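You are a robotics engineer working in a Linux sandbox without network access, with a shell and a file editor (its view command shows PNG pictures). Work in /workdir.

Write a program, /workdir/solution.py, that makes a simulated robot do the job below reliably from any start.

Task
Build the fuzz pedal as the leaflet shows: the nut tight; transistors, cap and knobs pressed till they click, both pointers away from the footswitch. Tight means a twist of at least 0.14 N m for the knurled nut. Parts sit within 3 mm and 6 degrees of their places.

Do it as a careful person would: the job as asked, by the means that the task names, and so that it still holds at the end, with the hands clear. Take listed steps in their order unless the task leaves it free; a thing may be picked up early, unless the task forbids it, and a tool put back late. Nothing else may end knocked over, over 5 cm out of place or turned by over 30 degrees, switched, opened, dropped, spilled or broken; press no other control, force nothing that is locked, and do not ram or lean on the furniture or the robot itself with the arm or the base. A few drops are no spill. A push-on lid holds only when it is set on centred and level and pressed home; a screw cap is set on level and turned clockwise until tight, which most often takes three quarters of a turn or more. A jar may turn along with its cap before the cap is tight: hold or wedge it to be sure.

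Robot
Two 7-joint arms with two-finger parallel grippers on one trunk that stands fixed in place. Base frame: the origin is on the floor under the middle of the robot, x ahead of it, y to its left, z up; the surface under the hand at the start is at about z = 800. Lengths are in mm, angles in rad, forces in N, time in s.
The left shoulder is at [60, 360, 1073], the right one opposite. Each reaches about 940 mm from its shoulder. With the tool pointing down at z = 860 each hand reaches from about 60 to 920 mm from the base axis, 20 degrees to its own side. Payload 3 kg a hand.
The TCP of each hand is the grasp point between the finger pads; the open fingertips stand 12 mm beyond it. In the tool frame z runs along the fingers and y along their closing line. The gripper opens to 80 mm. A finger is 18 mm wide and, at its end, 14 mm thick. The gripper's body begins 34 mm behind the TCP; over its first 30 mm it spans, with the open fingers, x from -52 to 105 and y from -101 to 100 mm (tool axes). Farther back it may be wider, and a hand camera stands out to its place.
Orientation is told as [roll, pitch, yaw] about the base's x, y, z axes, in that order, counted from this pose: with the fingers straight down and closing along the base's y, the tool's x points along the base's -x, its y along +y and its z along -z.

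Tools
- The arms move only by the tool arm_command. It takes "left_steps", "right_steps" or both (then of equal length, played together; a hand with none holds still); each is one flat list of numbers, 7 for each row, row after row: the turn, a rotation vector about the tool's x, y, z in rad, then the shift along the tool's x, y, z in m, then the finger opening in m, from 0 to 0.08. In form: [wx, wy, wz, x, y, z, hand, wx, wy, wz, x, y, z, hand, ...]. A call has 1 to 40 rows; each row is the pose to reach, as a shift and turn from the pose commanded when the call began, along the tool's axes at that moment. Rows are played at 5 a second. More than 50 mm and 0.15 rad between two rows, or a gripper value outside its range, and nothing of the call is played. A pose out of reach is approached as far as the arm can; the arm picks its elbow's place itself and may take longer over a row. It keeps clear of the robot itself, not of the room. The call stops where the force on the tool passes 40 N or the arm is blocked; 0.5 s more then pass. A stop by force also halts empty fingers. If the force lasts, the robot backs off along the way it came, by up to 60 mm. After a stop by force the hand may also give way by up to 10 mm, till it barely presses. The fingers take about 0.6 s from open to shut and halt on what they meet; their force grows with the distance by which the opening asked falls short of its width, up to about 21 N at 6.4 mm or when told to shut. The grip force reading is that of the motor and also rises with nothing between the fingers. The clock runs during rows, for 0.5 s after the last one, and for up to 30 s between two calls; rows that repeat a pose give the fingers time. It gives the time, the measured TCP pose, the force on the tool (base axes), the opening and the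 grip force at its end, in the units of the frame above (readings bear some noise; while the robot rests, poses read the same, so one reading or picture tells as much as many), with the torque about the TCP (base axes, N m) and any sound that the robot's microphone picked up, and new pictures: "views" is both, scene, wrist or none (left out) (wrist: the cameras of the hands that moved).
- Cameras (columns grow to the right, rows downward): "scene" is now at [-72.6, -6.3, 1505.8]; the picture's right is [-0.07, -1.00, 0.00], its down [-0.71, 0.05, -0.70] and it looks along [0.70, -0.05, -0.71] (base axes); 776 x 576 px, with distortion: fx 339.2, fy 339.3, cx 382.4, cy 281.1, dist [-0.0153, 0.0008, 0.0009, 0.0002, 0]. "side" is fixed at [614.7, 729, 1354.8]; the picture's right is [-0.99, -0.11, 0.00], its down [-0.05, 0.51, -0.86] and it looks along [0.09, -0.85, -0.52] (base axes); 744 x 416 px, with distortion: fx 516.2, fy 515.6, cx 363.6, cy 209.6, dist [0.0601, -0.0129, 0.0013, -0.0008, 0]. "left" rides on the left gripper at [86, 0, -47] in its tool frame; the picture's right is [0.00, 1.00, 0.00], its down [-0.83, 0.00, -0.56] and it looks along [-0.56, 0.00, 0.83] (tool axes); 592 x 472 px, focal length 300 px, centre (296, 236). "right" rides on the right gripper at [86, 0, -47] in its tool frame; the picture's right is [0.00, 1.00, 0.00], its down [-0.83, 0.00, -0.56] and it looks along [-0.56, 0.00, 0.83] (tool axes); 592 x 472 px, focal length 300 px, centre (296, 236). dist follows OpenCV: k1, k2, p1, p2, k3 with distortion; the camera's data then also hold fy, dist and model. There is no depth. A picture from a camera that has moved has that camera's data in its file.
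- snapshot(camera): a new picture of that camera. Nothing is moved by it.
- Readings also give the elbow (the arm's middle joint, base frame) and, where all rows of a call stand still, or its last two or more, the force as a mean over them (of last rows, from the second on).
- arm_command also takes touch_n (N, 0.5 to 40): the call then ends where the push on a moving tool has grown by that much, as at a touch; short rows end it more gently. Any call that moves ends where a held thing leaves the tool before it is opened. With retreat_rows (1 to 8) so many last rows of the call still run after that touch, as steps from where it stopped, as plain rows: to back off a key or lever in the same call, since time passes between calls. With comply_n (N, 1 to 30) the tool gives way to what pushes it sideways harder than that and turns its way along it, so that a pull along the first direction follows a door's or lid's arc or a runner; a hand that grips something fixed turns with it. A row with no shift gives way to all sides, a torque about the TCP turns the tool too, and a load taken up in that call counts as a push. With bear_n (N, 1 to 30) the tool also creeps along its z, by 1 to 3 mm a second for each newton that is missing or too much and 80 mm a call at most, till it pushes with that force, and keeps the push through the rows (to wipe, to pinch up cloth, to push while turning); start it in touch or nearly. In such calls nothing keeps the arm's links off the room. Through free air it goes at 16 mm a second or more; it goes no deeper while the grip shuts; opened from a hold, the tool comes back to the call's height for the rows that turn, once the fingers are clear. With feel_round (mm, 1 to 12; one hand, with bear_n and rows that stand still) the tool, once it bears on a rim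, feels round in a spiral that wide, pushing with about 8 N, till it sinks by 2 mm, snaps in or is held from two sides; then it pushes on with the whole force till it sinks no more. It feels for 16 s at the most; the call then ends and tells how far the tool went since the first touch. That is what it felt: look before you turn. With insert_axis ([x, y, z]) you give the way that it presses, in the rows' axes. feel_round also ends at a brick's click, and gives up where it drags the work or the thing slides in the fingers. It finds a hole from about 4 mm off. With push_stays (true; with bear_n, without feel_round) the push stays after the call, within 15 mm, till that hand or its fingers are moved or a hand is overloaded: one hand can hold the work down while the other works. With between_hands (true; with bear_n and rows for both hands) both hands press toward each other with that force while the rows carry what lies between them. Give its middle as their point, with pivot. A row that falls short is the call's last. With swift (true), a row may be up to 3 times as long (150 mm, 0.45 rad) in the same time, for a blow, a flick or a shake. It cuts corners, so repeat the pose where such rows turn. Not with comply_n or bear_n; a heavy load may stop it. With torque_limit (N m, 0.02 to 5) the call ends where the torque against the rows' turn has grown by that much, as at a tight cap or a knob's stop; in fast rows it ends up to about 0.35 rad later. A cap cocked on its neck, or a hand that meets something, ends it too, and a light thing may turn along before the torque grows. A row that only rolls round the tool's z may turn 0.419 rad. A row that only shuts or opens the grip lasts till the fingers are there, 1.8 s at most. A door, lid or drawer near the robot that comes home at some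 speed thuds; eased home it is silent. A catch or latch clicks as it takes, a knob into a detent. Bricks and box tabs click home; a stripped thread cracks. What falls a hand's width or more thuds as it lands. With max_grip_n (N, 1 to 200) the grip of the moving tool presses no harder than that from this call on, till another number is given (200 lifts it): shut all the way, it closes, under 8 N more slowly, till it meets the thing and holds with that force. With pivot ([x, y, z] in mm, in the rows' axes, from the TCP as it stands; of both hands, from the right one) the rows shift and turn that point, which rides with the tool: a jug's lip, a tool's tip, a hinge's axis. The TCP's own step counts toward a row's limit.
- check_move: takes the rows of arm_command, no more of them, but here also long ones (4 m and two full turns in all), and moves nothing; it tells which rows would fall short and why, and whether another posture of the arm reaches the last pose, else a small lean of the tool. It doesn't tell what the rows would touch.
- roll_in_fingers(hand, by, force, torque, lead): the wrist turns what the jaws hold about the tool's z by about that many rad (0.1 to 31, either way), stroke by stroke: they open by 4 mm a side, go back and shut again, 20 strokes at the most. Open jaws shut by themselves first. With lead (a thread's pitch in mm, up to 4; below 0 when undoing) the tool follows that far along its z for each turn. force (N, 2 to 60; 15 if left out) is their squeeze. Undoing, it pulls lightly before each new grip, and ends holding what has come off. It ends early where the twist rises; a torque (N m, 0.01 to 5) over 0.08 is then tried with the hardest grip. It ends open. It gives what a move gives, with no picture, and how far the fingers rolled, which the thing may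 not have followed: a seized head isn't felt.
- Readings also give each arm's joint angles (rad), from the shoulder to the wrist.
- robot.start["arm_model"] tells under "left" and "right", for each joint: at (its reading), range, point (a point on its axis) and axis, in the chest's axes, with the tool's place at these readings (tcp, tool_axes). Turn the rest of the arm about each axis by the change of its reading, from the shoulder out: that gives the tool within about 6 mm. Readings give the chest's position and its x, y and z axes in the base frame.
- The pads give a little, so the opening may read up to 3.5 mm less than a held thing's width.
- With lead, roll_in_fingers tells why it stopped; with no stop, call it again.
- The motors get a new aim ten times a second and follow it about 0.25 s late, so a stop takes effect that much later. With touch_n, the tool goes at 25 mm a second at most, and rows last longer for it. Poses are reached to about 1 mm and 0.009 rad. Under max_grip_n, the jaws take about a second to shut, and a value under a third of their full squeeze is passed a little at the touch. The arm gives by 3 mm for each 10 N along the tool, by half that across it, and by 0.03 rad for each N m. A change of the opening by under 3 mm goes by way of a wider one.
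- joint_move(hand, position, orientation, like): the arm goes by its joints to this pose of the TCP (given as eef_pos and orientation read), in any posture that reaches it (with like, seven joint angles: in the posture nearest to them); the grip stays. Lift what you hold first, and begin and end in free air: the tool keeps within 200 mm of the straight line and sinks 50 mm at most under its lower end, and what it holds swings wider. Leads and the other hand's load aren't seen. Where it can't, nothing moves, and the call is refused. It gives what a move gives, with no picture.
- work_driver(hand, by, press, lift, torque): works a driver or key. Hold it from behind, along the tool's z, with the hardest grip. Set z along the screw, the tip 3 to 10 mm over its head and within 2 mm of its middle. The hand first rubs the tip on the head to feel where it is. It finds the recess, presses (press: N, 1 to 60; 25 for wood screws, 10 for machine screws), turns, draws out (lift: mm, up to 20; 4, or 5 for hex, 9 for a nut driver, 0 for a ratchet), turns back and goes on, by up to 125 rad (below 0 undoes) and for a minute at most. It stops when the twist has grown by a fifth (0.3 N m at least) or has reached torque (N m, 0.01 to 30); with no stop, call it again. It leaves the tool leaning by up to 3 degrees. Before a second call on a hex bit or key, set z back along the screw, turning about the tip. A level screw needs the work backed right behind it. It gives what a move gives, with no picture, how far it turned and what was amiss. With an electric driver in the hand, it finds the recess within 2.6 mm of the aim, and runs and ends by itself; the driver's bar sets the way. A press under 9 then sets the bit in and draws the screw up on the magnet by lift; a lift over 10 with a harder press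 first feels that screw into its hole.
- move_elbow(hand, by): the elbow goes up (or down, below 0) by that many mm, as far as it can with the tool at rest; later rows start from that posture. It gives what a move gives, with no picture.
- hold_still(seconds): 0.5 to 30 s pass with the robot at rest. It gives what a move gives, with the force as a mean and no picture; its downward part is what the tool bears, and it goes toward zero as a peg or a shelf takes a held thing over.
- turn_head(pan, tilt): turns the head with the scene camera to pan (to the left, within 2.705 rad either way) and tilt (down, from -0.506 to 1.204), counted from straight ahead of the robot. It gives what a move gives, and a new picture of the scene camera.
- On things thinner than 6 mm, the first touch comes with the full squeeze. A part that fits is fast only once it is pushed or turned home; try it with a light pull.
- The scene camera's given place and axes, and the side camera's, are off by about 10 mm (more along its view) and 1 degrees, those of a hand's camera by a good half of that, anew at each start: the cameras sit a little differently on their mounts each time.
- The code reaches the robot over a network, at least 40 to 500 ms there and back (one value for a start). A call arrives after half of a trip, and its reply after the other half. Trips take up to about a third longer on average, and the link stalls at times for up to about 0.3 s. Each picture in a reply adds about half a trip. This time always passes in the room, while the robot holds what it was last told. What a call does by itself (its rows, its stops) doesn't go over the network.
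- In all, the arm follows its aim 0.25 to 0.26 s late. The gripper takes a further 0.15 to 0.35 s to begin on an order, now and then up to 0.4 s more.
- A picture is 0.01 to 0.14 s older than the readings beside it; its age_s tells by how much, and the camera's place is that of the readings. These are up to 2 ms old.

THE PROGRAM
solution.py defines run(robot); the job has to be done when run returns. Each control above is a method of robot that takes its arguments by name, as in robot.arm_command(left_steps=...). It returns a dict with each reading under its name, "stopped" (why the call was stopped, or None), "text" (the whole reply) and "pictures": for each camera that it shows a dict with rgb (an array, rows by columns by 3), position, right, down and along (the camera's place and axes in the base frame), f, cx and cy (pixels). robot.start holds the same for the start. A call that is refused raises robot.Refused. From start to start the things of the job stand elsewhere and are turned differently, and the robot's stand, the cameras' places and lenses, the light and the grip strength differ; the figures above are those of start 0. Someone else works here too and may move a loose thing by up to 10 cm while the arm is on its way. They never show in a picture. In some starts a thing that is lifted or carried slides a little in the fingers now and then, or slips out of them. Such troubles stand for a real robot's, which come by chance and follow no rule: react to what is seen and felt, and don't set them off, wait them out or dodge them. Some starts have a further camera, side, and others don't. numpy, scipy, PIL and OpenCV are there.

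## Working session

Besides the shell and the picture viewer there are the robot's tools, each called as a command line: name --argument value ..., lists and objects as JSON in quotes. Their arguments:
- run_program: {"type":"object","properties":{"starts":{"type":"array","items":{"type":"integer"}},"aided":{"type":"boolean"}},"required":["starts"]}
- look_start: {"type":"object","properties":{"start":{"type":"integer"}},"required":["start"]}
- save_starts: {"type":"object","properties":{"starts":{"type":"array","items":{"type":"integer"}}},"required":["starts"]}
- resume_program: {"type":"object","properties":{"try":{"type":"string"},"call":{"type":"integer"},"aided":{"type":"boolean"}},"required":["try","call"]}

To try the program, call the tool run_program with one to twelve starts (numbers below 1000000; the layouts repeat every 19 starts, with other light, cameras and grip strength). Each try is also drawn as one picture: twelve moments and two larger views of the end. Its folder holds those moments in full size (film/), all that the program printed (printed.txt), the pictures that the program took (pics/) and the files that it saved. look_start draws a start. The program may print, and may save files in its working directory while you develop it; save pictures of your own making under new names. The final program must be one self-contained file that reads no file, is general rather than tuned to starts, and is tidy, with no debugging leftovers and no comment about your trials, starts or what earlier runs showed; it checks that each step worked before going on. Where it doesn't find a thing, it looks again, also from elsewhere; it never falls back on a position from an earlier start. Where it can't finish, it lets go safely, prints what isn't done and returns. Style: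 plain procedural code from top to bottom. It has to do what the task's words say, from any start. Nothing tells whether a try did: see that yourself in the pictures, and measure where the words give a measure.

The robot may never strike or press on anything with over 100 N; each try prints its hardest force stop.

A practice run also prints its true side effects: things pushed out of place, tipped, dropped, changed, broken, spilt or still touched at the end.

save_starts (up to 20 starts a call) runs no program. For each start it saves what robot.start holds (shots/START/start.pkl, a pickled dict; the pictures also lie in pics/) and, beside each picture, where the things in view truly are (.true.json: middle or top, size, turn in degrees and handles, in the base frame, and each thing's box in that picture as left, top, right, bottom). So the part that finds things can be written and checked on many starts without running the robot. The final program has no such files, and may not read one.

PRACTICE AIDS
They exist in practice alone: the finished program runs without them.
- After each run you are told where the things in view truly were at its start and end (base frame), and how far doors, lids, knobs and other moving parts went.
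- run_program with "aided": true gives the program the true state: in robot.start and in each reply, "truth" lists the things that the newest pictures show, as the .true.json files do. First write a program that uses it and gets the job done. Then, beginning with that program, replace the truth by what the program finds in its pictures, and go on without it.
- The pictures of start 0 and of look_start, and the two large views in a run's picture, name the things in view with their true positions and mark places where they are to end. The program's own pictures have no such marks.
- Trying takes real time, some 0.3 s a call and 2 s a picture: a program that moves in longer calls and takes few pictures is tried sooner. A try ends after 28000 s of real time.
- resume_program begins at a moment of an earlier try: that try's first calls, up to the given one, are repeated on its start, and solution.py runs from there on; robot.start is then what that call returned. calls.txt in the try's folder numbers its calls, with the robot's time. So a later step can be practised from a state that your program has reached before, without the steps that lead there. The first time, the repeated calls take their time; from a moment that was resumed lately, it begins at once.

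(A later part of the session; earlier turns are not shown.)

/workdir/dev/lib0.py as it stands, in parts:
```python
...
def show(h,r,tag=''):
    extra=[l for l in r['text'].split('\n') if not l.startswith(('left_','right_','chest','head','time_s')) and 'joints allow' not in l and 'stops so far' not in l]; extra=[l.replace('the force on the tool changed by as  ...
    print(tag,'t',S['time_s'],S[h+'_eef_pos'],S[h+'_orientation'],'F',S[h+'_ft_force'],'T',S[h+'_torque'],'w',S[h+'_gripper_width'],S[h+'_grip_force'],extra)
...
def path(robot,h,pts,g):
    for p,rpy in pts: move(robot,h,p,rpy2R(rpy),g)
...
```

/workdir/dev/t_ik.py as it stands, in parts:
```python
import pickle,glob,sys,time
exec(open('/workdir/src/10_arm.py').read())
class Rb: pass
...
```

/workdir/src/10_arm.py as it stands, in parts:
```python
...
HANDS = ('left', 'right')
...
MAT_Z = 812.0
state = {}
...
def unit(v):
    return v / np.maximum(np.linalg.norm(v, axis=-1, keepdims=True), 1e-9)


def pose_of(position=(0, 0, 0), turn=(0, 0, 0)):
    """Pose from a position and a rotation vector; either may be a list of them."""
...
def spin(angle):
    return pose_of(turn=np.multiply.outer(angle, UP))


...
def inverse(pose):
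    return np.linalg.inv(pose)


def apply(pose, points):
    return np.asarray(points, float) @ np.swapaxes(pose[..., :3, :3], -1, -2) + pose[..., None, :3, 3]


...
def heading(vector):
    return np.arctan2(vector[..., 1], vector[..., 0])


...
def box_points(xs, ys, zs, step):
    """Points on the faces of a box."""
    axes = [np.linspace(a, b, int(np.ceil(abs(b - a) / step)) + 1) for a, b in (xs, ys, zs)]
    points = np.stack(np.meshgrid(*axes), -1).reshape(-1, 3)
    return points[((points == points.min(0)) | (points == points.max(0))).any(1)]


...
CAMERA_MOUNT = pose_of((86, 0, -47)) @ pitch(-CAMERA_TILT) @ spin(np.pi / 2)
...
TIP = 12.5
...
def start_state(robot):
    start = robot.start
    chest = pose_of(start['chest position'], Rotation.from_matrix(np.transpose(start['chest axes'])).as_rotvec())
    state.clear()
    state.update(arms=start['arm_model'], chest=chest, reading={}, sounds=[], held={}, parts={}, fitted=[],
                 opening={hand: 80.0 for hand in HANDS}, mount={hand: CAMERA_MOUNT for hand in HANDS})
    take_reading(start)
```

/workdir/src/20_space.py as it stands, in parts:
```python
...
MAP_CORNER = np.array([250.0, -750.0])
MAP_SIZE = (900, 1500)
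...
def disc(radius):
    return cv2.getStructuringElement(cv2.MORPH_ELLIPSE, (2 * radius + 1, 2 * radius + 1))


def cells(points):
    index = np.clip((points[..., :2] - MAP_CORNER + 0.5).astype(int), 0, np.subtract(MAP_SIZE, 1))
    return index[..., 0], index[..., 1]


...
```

```bash
cd /workdir; python - <<'EOF'
s=open('src/10_arm.py').read()
s=s.replace("mount={hand: CAMERA_MOUNT for hand in HANDS}","correction={hand: np.eye(4) for hand in HANDS}")
open('src/10_arm.py','w').write(s)
EOF
cat > src/30_survey.py <<'EOF'


# ---------------------------------------------------------------- cameras and the bench

def camera(view):
    return view['given'] @ state['correction'][view['hand']]


def project(view, points):
    local = apply(inverse(camera(view)), points)
    return (local / np.maximum(local[..., 2:], 1.0) @ view['lens'].T)[..., :2]


def open_pixels(view):
    """Mask of the pixels that the hand's own fingers leave free."""
    if 'open' not in view:
        mask = np.full(view['rgb'].shape[:2], 255, np.uint8)
        half = view['opening'] / 2
        boxes = (((-9, 9), (half, half + 15), (-5.5, TIP)), ((-11, 11), (half + 6, half + 28), (-45, -4.5)))
        for box, mirror in itertools.product(boxes, (1, -1)):
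            corners = apply(view['given'] @ inverse(CAMERA_MOUNT), box_points(*box, 99) * [1, mirror, 1])
            cv2.fillConvexPoly(mask, cv2.convexHull(project(view, corners).round().astype(np.int32)), 0)
        view['open'] = cv2.erode(mask, disc(2), borderValue=0)
    return view['open']


def flatten(view, image, plane, size, step):
    """The image as it lies on a plane: rows run along the plane's x, columns along its y."""
    local = inverse(camera(view)) @ plane
    warp = view['lens'] @ np.c_[local[:3, 1] * step, local[:3, 0] * step, local[:3, 3]]
    return cv2.warpPerspective(image, warp, size[::-1], flags=cv2.WARP_INVERSE_MAP | cv2.INTER_LINEAR)


def calibrate(views):
    """Finds how each camera sits on its mount, from features that several pictures share."""
    plane, step = pose_of((450, -480, MAT_Z)), 0.9
    sift = cv2.SIFT_create(nfeatures=900, contrastThreshold=0.02)
    for view in views:
        if 'features' not in view:
            grey = flatten(view, cv2.cvtColor(view['rgb'], cv2.COLOR_RGB2GRAY), plane, (680, 1070), step)
            mask = cv2.erode(flatten(view, open_pixels(view), plane, (680, 1070), step), disc(8))
            spots, words = sift.detectAndCompute(grey, mask)
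            places = apply(plane, np.reshape([(s.pt[1] - 0.25, s.pt[0] - 0.25, 0) for s in spots], (-1, 3)) * step)
            view['features'] = places, unit(apply(inverse(camera(view)), places)), words
    matches = []
    for (i, first), (j, second) in itertools.combinations(enumerate(views), 2):
        (places, rays, words), (places2, rays2, words2) = first['features'], second['features']
        if min(len(places), len(places2)) > 10:
            matches += [(i, j, *rays[a.queryIdx], *rays2[a.trainIdx]) for a, b in cv2.BFMatcher().knnMatch(words, words2, k=2)
                        if a.distance < 0.7 * b.distance and np.linalg.norm(places[a.queryIdx] - places2[a.trainIdx]) < 60]
    matches = np.reshape(matches, (-1, 8))
    i, j = matches[:, :2].astype(int).T
    given = np.array([view['given'] for view in views])
    which = [HANDS.index(view['hand']) for view in views]

    def corrections(x):
        return pose_of(x.reshape(2, 6)[:, :3], x.reshape(2, 6)[:, 3:] / 500)

    def residuals(x):
        cameras = given @ corrections(x)[which]
        a = (cameras[i, :3, :3] @ matches[:, 2:5, None])[..., 0]
        b = (cameras[j, :3, :3] @ matches[:, 5:8, None])[..., 0]
        base = cameras[j, :3, 3] - cameras[i, :3, 3]
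        scale = np.sqrt(np.sum(np.cross(base, a) ** 2 + np.cross(base, b) ** 2, 1)) + 1e-6
        return np.r_[300 * np.sum(np.cross(a, b) * base, 1) / scale, 0.03 * x]

    x = np.zeros(12)
    for spread in (4, 1, 0.3):
        x = least_squares(residuals, x, loss='cauchy', f_scale=spread, max_nfev=15).x
    state['correction'] = dict(zip(HANDS, corrections(x)))
    return x, np.median(np.abs(residuals(x))), len(matches)


def depth_points(pair):
    """Points on the surfaces that both pictures of a stereo pair show."""
    first, second = (camera(view) for view in pair)
    across = second[:3, 3] - first[:3, 3]
    baseline = np.linalg.norm(across)
    down = unit(np.cross(first[:3, 2], across))
    axes = pose_of(first[:3, 3], Rotation.from_matrix(np.c_[across / baseline, down, np.cross(across / baseline, down)]).as_rotvec())
    lens, (rows, columns), reach = pair[0]['lens'], pair[0]['rgb'].shape[:2], 128
    images, masks = [], []
    for view in pair:
        warp = view['lens'] @ camera(view)[:3, :3].T @ axes[:3, :3] @ inverse(lens) @ [[1, 0, -reach], [0, 1, 0], [0, 0, 1]]
        flags = cv2.WARP_INVERSE_MAP | cv2.INTER_LINEAR
        image = np.log(cv2.GaussianBlur(view['rgb'].astype(np.float32), (0, 0), 0.7) + 12)
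        images.append(cv2.warpPerspective(np.clip((image - 2.5) * 82, 0, 255).astype(np.uint8), warp, (columns + reach, rows), flags=flags))
        masks.append(cv2.warpPerspective(cv2.erode(open_pixels(view), disc(5)), warp, (columns + reach, rows), flags=flags) > 250)
    matcher = cv2.StereoSGBM_create(0, reach, 5, P1=600, P2=4000, disp12MaxDiff=1, uniquenessRatio=12, speckleWindowSize=120,
                                    speckleRange=1, mode=cv2.STEREO_SGBM_MODE_HH)
    shift = matcher.compute(*images) / 16
    v, u = np.nonzero((shift > 4) & masks[0])
    seen = masks[1][v, np.maximum(u - shift[v, u].astype(int), 0)]
    v, u = v[seen], u[seen]
    rays = np.c_[u - reach, v, np.ones(len(u))] @ inverse(lens).T
    return apply(axes, rays * (lens[0, 0] * baseline / shift[v, u])[:, None])
EOF
cat > dev/off.py <<'EOF'
import pickle,glob,sys,time,json,os,re
for _f in sorted(glob.glob('/workdir/src/[0-8]*.py')): exec(compile(open(_f).read(),_f,'exec'))
class Rb: pass
def load(n):
    f=glob.glob(f'/workdir/runs/02[34]_start{n}/survey.pkl')[0]
    d=pickle.load(open(f,'rb')); r=Rb(); r.start=d['start']; start_state(r)
    d['low']=[p for p in d['low'] if len(p)==2]
    c=f'/workdir/dev/cache/cal{n}.pkl'
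    if os.path.exists(c): state['correction']=pickle.load(open(c,'rb'))
    return d
def true_things(n):
    T={}
    for f in glob.glob(f'/workdir/shots/{n%19}/pics/*.true.json'):
        for x in json.load(open(f))['things']: T[(x['name'],tuple(x['centre']))]=x
    return list(T.values())
ALL=[3,95,97,99,100,101,102,105,107,109,110,111,113]
def tile(ims,cols,out='/workdir/dev/m.png'):
    h=max(i.shape[0] for i in ims)+2;w=max(i.shape[1] for i in ims)+2
    W=np.zeros(((len(ims)+cols-1)//cols*h,cols*w,3),np.uint8)
    for k,i in enumerate(ims): W[k//cols*h:k//cols*h+i.shape[0],k%cols*w:k%cols*w+i.shape[1]]=i
    cv2.imwrite(out,W[:,:,::-1])
EOF
mkdir -p dev/cache; cat > dev/t_cal.py <<'EOF'
exec(open('/workdir/dev/off.py').read())
for n in ALL:
    d=load(n); state['correction']={h:np.eye(4) for h in HANDS}; t=time.time()
    x0,m0,k0=calibrate(sum(d['high'],[])); t1=time.time()
    x,m,k=calibrate(sum(d['high']+d['low'],[]))
    print(n,x.round(1),round(m,2),k,'high-only diff',np.abs(x0-x).max().round(2),round(t1-t,1),round(time.time()-t1,1))
    pickle.dump(state['correction'],open(f'/workdir/dev/cache/cal{n}.pkl','wb'))
EOF
python dev/t_cal.py
```

```text
3 [ 0.9 -2.2 -0.1  0.4 -4.5  0.7  3.   2.2 -7.6  0.2 -7.7 -3.3] 0.18 17752 high-only diff 0.48 6.2 11.4
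95 [  1.7  -1.3  -1.   -1.8  -5.2  -2.4   8.6  -1.8 -10.1   1.9   1.3  -5.3] 0.25 16794 high-only diff 0.76 6.1 13.2
97 [ 4.6  1.9  9.2  4.4  2.9  2.9  2.5 -2.7 -1.7  0.4 -2.5 -1. ] 0.18 16013 high-only diff 0.26 7.3 14.4
99 [ 2.  -0.1  8.3 -3.4  4.1  2.4 -2.3 -3.5 -4.7  1.   1.4  0.7] 0.18 18090 high-only diff 0.41 6.1 13.2
100 [ 8.4  3.1 -2.1 -2.  -2.3  2.8  4.9  1.8 14.8  0.6 -6.2 -2.1] 0.18 14051 high-only diff 0.84 6.0 11.3
101 [-1.9  6.7  6.5  3.   1.4 -1.9  2.1 -5.2  9.3 -1.3  1.3  3.6] 0.16 19743 high-only diff 0.52 6.3 12.4
102 [ 3.   0.7 -6.5  4.8 -6.8  1.6  4.4  5.   1.6  8.4 -5.5  0.8] 0.18 20223 high-only diff 0.7 6.4 11.9
105 [ 0.7 -1.5 -0.1 -5.8  4.   4.3 -0.7 -0.6 17.2  4.3  4.2  6.1] 0.21 16207 high-only diff 0.7 4.9 11.2
107 [ -4.5   2.4 -14.7  -1.5   4.5  -0.5   4.3  -0.4  -7.2   2.   -8.2  -2.4] 0.17 20161 high-only diff 0.71 6.1 10.6
109 [-3.6  1.9 -2.4 -1.1 -2.5 -1.2 -6.3  8.1  4.3  6.2 -1.5 -2.9] 0.19 18394 high-only diff 0.36 6.1 12.4
110 [ -2.5   3.5 -11.3  -2.2   4.1  -1.8  -3.3   2.9  -1.6   1.4  -4.    1.2] 0.17 16435 high-only diff 0.46 6.5 12.2
111 [ 2.3 -1.6 -2.3 -4.8 -3.1  1.5 -5.5 -3.1 -9.1 -1.9  0.1  0.4] 0.19 23084 high-only diff 0.75 6.5 13.4
113 [ 2.1 -4.8 10.3  0.9 -2.  -2.6  1.8 -0.3  0.8 -5.5 -0.7 -0.8] 0.16 18983 high-only diff 0.55 5.7 11.1
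```

```bash
cd /workdir; python - <<'EOF'
s=open('src/30_survey.py').read()
a=s.index("    if 'open' not in view:"); b=s.index("def flatten")
s=s[:a]+'''    mask = np.full(view['rgb'].shape[:2], 255, np.uint8)
    half = view['opening'] / 2
    boxes = (((-9, 9), (half, half + 15), (-5.5, TIP)), ((-11, 11), (half + 6, half + 28), (-45, -4.5)))
    for box, mirror in itertools.product(boxes, (1, -1)):
        corners = apply(view['given'] @ inverse(CAMERA_MOUNT), box_points(*box, 99) * [1, mirror, 1])
        cv2.fillConvexPoly(mask, cv2.convexHull(project(view, corners).round().astype(np.int32)), 0)
    return cv2.erode(mask, disc(2), borderValue=0)


'''+s[b:]
open('src/30_survey.py','w').write(s)
EOF
cat > dev/t_dep.py <<'EOF'
exec(open('/workdir/dev/off.py').read())
d=load(int(sys.argv[1])); ims=[]
for p in [d['high'][i] for i in (1,3,4)]+[d['low'][i] for i in (0,1,3)]:
    t=time.time(); P=depth_points(p); print(len(P),time.time()-t)
    uv=project(p[0],P).round().astype(int); ok=(uv>=0).all(1)&(uv<[592,472]).all(1)
    z=np.zeros((472,592),np.float32); z[uv[ok,1],uv[ok,0]]=P[ok,2]
    h=np.clip((z-785),0,None); c=cv2.applyColorMap(np.clip(np.where(h<70,h*2.5,175+(h-70)/3),0,255).astype(np.uint8),cv2.COLORMAP_TURBO)[:,:,::-1].copy(); c[z==0]=0
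    im=p[0]['rgb'].copy(); im[open_pixels(p[0])==0]//=2
    ims+=[cv2.resize(i[::-1,::-1],None,fx=.6,fy=.6,interpolation=cv2.INTER_AREA) for i in (im,c)]
tile(ims,4)
EOF
python dev/t_dep.py 105
```

```text
195033 0.517009973526001
210734 0.49920034408569336
206582 0.4117567539215088
182103 0.5103051662445068
144403 0.5123734474182129
165853 0.5119597911834717
```

View /workdir/dev/m.png

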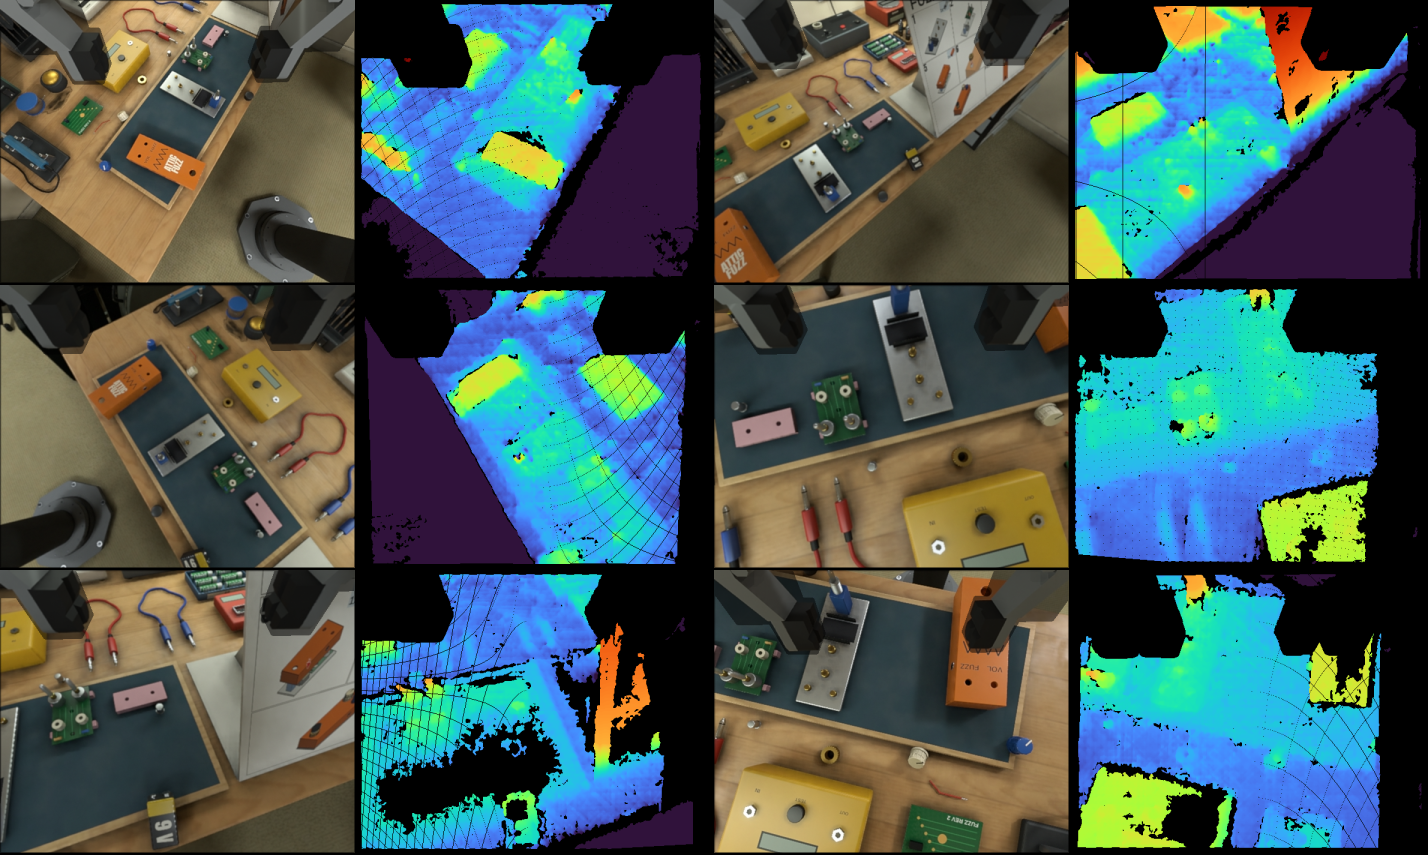

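```bash
cd /workdir; cat > dev/t_col.py <<'EOF'
exec(open('/workdir/dev/off.py').read())
import warnings; warnings.simplefilter('ignore')
ims=[]
for n in ALL:
    d=load(n); c=np.array([x for x in true_things(n) if x['name']=='pedal base'][0]['centre'])
    pl=pose_of((c[0]-150,c[1]-300,812)); S=[]; out=[]
    for v in [p[0] for p in d['high']+d['low']]:
        im=flatten(v,v['rgb'],pl,(400,660),1.0).astype(np.float32); m=flatten(v,open_pixels(v),pl,(400,660),1.0)>250
        im[~m]=np.nan; S.append(im)
        mat=np.nanmedian(im[60:240,40:560].reshape(-1,3),0); wood=np.nanmedian(im[258:290,100:640].reshape(-1,3),0)
        out.append((v['hand'][0],mat,wood))
    for h in 'lr':
        M=np.array([o[1] for o in out if o[0]==h]); W=np.array([o[2] for o in out if o[0]==h])
        print(n,h,'mat',np.nanmedian(M,0),'wood',np.nanmedian(W,0),'woodG',W[:,1].round().tolist(), 'r/g',np.nanstd(W[:,0]/W[:,1]).round(3))
    ims.append(cv2.resize(np.nan_to_num(np.nanmedian(S[6:],0)).astype(np.uint8)[::-1,::-1],None,fx=.7,fy=.7,interpolation=cv2.INTER_AREA))
tile(ims[1:],3)
EOF
python dev/t_col.py
```

```text
3 l mat [48. 61. 60.] wood [144. 108.  71.] woodG [106.0, 109.0, 105.0, 108.0, 108.0, 108.0, 112.0] r/g 0.006
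3 r mat [40.5 50.  52. ] wood [129.   94.5  61.5] woodG [108.0, 94.0, 90.0, 91.0, 98.0, 95.0] r/g 0.013
95 l mat [43. 56. 56.] wood [131. 102.  69.] woodG [102.0, 107.0, 109.0, 99.0, 97.0, 109.0, 96.0] r/g 0.007
95 r mat [45.5 58.5 59.5] wood [119.  90.  61.] woodG [91.0, 89.0, 89.0, 87.0, 97.0, 106.0] r/g 0.012
97 l mat [50. 62. 61.] wood [152. 113.  70.] woodG [111.0, 109.0, 122.0, 116.0, 117.0, 111.0, 113.0] r/g 0.011
97 r mat [42.5 52.  50. ] wood [154. 115.  71.] woodG [117.0, 115.0, 120.0, 110.0, 112.0, 115.0] r/g 0.007
99 l mat [44. 57. 58.] wood [135. 103.  69.] woodG [107.0, 105.0, 103.0, 105.0, 95.0, 97.0, 103.0] r/g 0.006
99 r mat [36.  46.5 47.5] wood [121.   94.5  63.5] woodG [96.0, 93.0, 90.0, 85.0, 105.0, 100.0] r/g 0.015
100 l mat [44. 55. 59.] wood [141. 105.  68.] woodG [102.0, 107.0, 111.0, 105.0, 92.0, 105.0, 107.0] r/g 0.007
100 r mat [47. 56. 56.] wood [152.5 110.   70.5] woodG [118.0, 108.0, 107.0, 120.0, 107.0, 112.0] r/g 0.013
101 l mat [63. 80. 78.] wood [181. 143.  96.] woodG [148.0, 148.0, 153.0, 143.0, 140.0, 133.0, 138.0] r/g 0.007
101 r mat [51.  64.  60.5] wood [145.5 113.5  75. ] woodG [119.0, 109.0, 118.0, 107.0, 104.0, 122.0] r/g 0.01
102 l mat [56. 65. 59.] wood [159. 115.  74.] woodG [116.0, 117.0, 109.0, 114.0, 111.0, 115.0, 130.0] r/g 0.009
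102 r mat [59.  75.  76.5] wood [158.  123.5  84.5] woodG [131.0, 137.0, 116.0, 112.0, 123.0, 124.0] r/g 0.017
105 l mat [51. 66. 65.] wood [160. 126.  81.] woodG [126.0, 140.0, 137.0, 121.0, 124.0, 126.0, 123.0] r/g 0.013
105 r mat [42. 57. 59.] wood [138.  112.5  76. ] woodG [113.0, 112.0, 109.0, 107.0, 116.0, 118.0] r/g 0.012
107 l mat [50. 57. 54.] wood [155.5 110.   67. ] woodG [112.0, 112.0, 115.0, 103.0, 110.0, 91.0, 102.0] r/g 0.012
107 r mat [53.  60.  55.5] wood [166.5 117.5  74. ] woodG [117.0, 118.0, 112.0, 108.0, 119.0, 119.0] r/g 0.018
109 l mat [50. 66. 64.] wood [159. 127.  85.] woodG [116.0, 137.0, 122.0, 134.0, 125.0, 127.0, 133.0] r/g 0.007
109 r mat [43.5 54.5 55. ] wood [167.  134.   91.5] woodG [134.0, 122.0, 134.0, 122.0, 150.0, 137.0] r/g 0.008
110 l mat [54. 71. 74.] wood [181. 119.  75.] woodG [125.0, 123.0, 122.0, 109.0, 89.0, 119.0, 107.0] r/g 0.078
110 r mat [57.  70.5 70. ] wood [186.  131.5  83.5] woodG [151.0, 104.0, 108.0, 118.0, 151.0, 145.0] r/g 0.156
111 l mat [53. 66. 66.] wood [165. 121.  76.] woodG [112.0, 123.0, 118.0, 122.0, 118.0, 121.0, 123.0] r/g 0.017
111 r mat [51.  63.5 61. ] wood [166.5 119.5  78. ] woodG [118.0, 113.0, 111.0, 121.0, 133.0, 132.0] r/g 0.041
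113 l mat [50. 62. 61.] wood [138.  99.  64.] woodG [99.0, 107.0, 112.0, 105.0, 98.0, 87.0, 95.0] r/g 0.013
113 r mat [50.5 62.  64.5] wood [145.5 106.5  71.5] woodG [115.0, 87.0, 103.0, 100.0, 121.0, 110.0] r/g 0.014
```

View /workdir/dev/m.png

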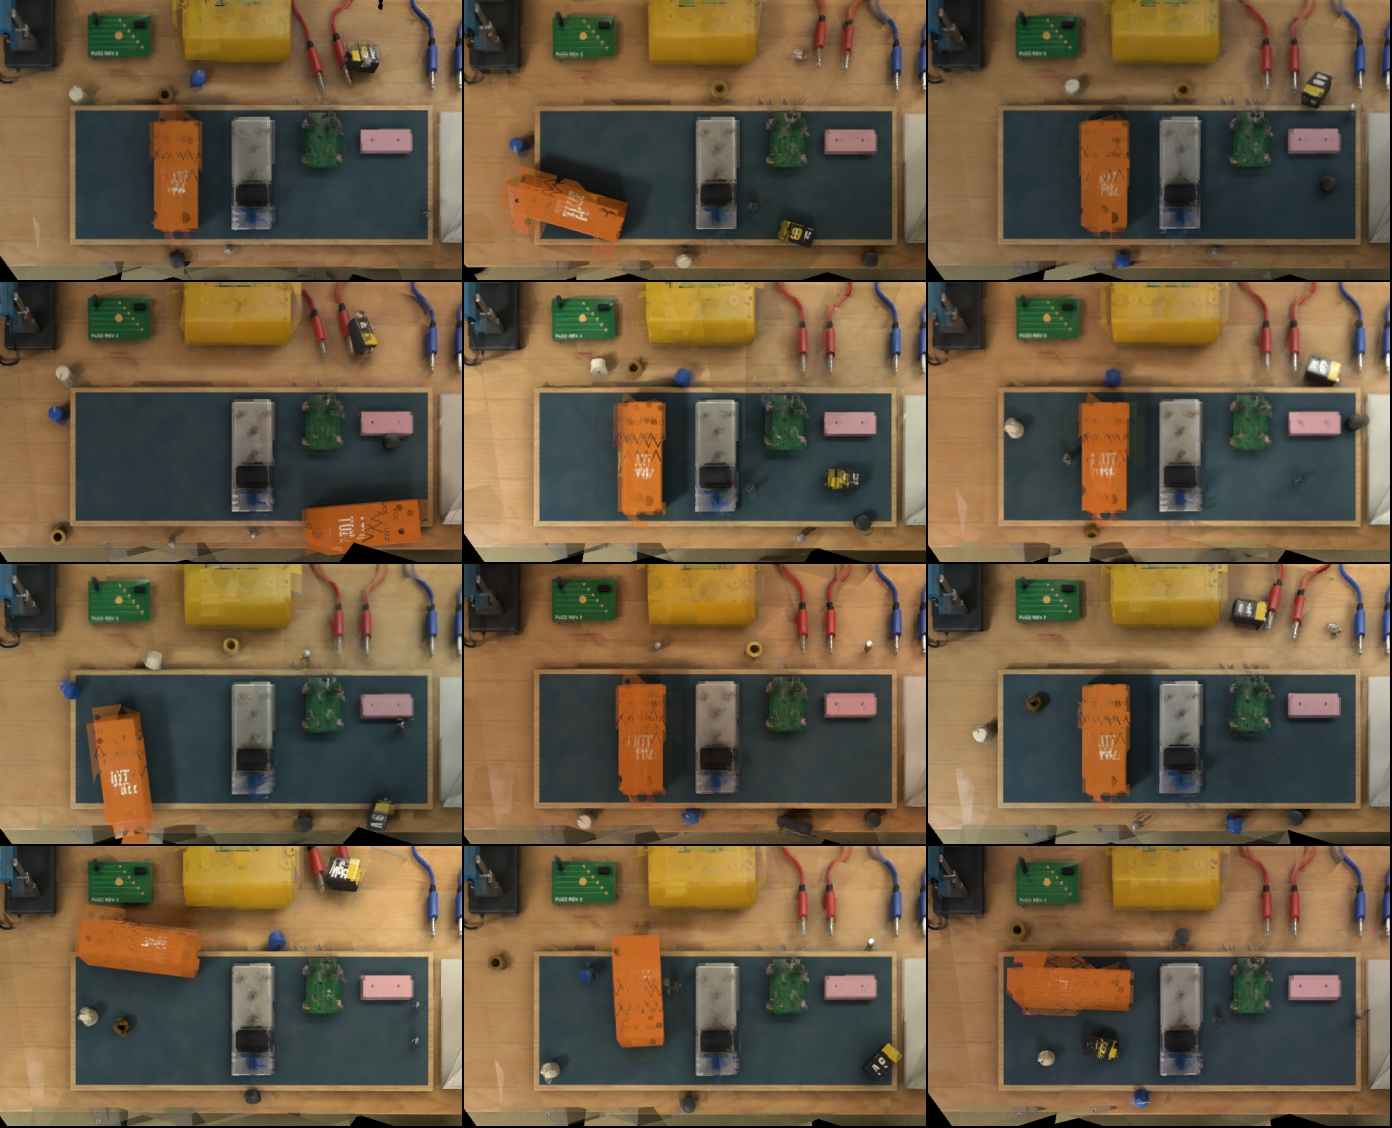

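```bash
cd /workdir; cat >> src/30_survey.py <<'EOF'


def sense_heights(pairs):
    """Height map from stereo pairs. A height counts where two pairs agree or one shows a broad patch."""
    layers = []
    for pair in pairs:
        if 'layer' not in pair[0]:
            points, eye = depth_points(pair), camera(pair[0])[:3, 3]
            distance = np.linalg.norm(points - eye, axis=1)
            layer = np.zeros(np.floor_divide(MAP_SIZE, 2), np.float32)
            lowered = np.where(distance > 135, points[:, 2] - (distance / 190) ** 2, 0)
            np.maximum.at(layer, tuple(index // 2 for index in cells(points)), lowered)
            pair[0]['layer'] = cv2.morphologyEx(layer, cv2.MORPH_CLOSE, disc(1))
        layers.append(pair[0]['layer'])
    ranked = np.sort(layers, 0)
    broad = cv2.morphologyEx(ranked[-1], cv2.MORPH_OPEN, disc(5))
    heights = np.maximum(ranked[-2], np.where(broad > 870, broad, 0))
    heights[[0, -1]] = heights[:, [0, -1]] = 0
    return np.kron(cv2.medianBlur(heights, 3), np.ones((2, 2), np.float32))


def find_mat(views):
    """Pose of the work board, from the outline of its blue-green mat; None if there is none."""
    plane, size = pose_of((*MAP_CORNER, MAT_Z)), tuple(np.floor_divide(MAP_SIZE, 2))
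    votes, seen = np.zeros(size), np.zeros(size)
    for view in views:
        red, green, blue = np.moveaxis(flatten(view, cv2.blur(view['rgb'], (3, 3)), plane, size, 2) + 1.0, 2, 0)
        free = flatten(view, open_pixels(view), plane, size, 2) > 250
        votes += free & (red < 0.97 * green) & (blue > 0.8 * green) & (blue < 1.25 * green) & (green > 25) & (green < 110)
        seen += free
    mask = cv2.morphologyEx((votes > np.maximum(0.5 * seen, 1)).astype(np.uint8), cv2.MORPH_OPEN, disc(2))
    labels, count = ndimage.label(cv2.morphologyEx(mask, cv2.MORPH_CLOSE, disc(4)))
    sizes = np.bincount(labels.ravel(), mask.ravel())
    if count == 0 or sizes.max() < 4000:
        return None
    mask = (mask > 0) & (sizes[labels] > 0.1 * sizes.max())
    corners = cv2.boxPoints(cv2.minAreaRect(np.argwhere(mask).astype(np.float32))) * 2 + MAP_CORNER
    short = min(corners[1] - corners[0], corners[2] - corners[1], key=np.linalg.norm)
    for hand in HANDS:
        colours = [flatten(view, view['rgb'], plane, size, 2)[mask & (flatten(view, open_pixels(view), plane, size, 2) > 250)]
                   for view in views if view['hand'] == hand]
        state['mat colour'][hand] = np.median(np.vstack(colours), 0)
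    print((np.linalg.norm(corners[1] - corners[0]), np.linalg.norm(corners[2] - corners[1])),end=' ')
    return pose_of((*corners.mean(0), MAT_Z)) @ spin(heading(short * np.sign(short[0])))
EOF
sed -i "s/fitted=\[\],/fitted=[], **{'mat colour': {}},/" src/10_arm.py
cat > dev/t_map.py <<'EOF'
exec(open('/workdir/dev/off.py').read())
ims=[]
for n in ALL:
    d=load(n); c=np.array([x for x in true_things(n) if x['name']=='pedal base'][0]['centre'])
    M=find_mat(sum(d['high'],[])); print(n,(M[:3,3]-c).round(1),np.degrees(heading(M[:3,0])).round(2),state['mat colour'])
    if n not in (3,100,105,110): continue
    for pairs in (d['high'],d['high']+d['low']):
        H=sense_heights(pairs); h=np.clip(H-785,0,None)
        im=cv2.applyColorMap(np.clip(np.where(h<70,h*2.5,175+(h-70)/3),0,255).astype(np.uint8),cv2.COLORMAP_TURBO)[:,:,::-1].copy(); im[H==0]=0
        i,j=(c[:2]-MAP_CORNER).astype(int)
        ims.append(cv2.resize(im[i-170:i+270,max(j-560,0):j+400][::-1,::-1],None,fx=.7,fy=.7,interpolation=cv2.INTER_AREA))
tile(ims,2)
EOF
python dev/t_map.py
```

```text
(np.float64(178.0), np.float64(498.0)) 3 [ -0.   1. -34.] 0.0 {'left': array([46., 58., 62.]), 'right': array([38., 48., 51.])}
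(np.float64(583.4503078757907), np.float64(916.4612932338513)) 95 [152.9  14.  -34. ] -14.3 {'left': array([43., 56., 61.]), 'right': array([42., 54., 58.])}
(np.float64(176.0), np.float64(497.9999694824219)) 97 [ -1.  -1. -34.] 0.0 {'left': array([46., 57., 58.]), 'right': array([39., 49., 49.])}
(np.float64(497.9999694824219), np.float64(178.00000000000261)) 99 [  0.   1. -34.] -0.0 {'left': array([43., 55., 60.]), 'right': array([33., 44., 47.])}
(np.float64(178.0), np.float64(498.0)) 100 [  0.   1. -34.] 0.0 {'left': array([42., 54., 58.]), 'right': array([45., 54., 55.])}
(np.float64(836.3293269918962), np.float64(352.08843820455303)) 101 [  59.2 -142.1  -34. ] 22.63 {'left': array([61., 77., 83.]), 'right': array([49., 63., 64.])}
(np.float64(592.0563430410477), np.float64(842.5385613148671)) 102 [144.5 -12.2 -34. ] -16.93 {'left': array([50., 60., 62.]), 'right': array([58., 74., 78.])}
(np.float64(1121.4681338548808), np.float64(255.36030078426026)) 105 [-51.3 297.8 -34. ] 9.41 {'left': array([49., 64., 67.]), 'right': array([39., 53., 57.])}
(np.float64(178.0), np.float64(495.9999694824219)) 107 [ -0.   0. -34.] 0.0 {'left': array([49., 57., 57.]), 'right': array([51., 58., 57.])}
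(np.float64(987.5335063389903), np.float64(270.22408038936743)) 109 [-45.4 229.1 -34. ] 11.26 {'left': array([46., 60., 66.]), 'right': array([39., 51., 55.])}
(np.float64(500.0), np.float64(178.0)) 110 [ -0.  -0. -34.] 0.0 {'left': array([55., 72., 75.]), 'right': array([54., 67., 67.])}
(np.float64(178.0), np.float64(497.9999694824219)) 111 [ -0.   1. -34.] 0.0 {'left': array([50., 63., 65.]), 'right': array([47., 59., 60.])}
(np.float64(497.9999694824219), np.float64(178.00000000000261)) 113 [  0.  -1. -34.] -0.0 {'left': array([50., 62., 67.]), 'right': array([47., 57., 62.])}
```

View /workdir/dev/m.png

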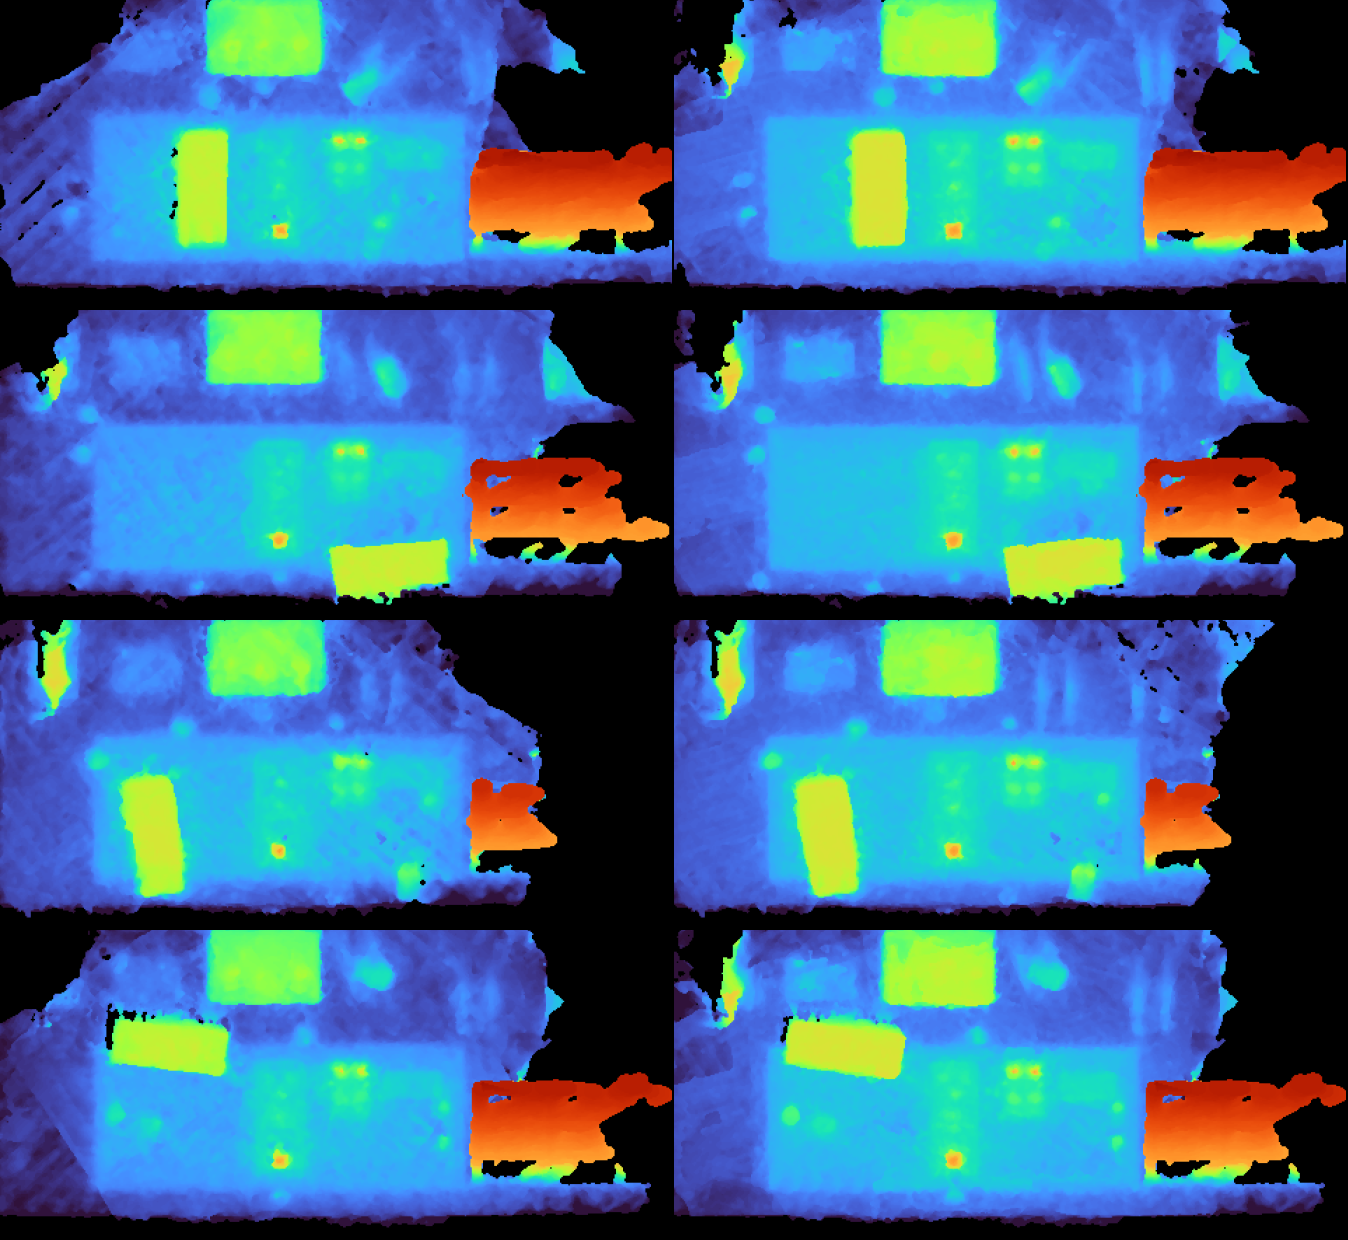

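```bash
cd /workdir; ls; ls src dev runs
```

```text
dev
pics
runs
shots
solution.py
src
start0
dev:
all.png
ba.py
cache
lib0.py
list.py
m.png
m1.png
m2.png
main_data.py
meas.py
mont.py
off.py
t_cal.py
t_col.py
t_dep.py
t_ik.py
t_map.py

runs:
002_start0
003_start0
004_start0
005_start0
006_start0
007_start0
008_start0
009_start0
010_start0
011_start0
012_start0
013_start0
014_start0
015_start0
016_start0
017_start0
018_start0
019_start0
020_start0
021_start0
022_start3
023_start3
024_start100
024_start101
024_start102
024_start105
024_start107
024_start109
024_start110
024_start111
024_start113
024_start95
024_start97
024_start99

src:
10_arm.py
20_space.py
30_survey.py
```

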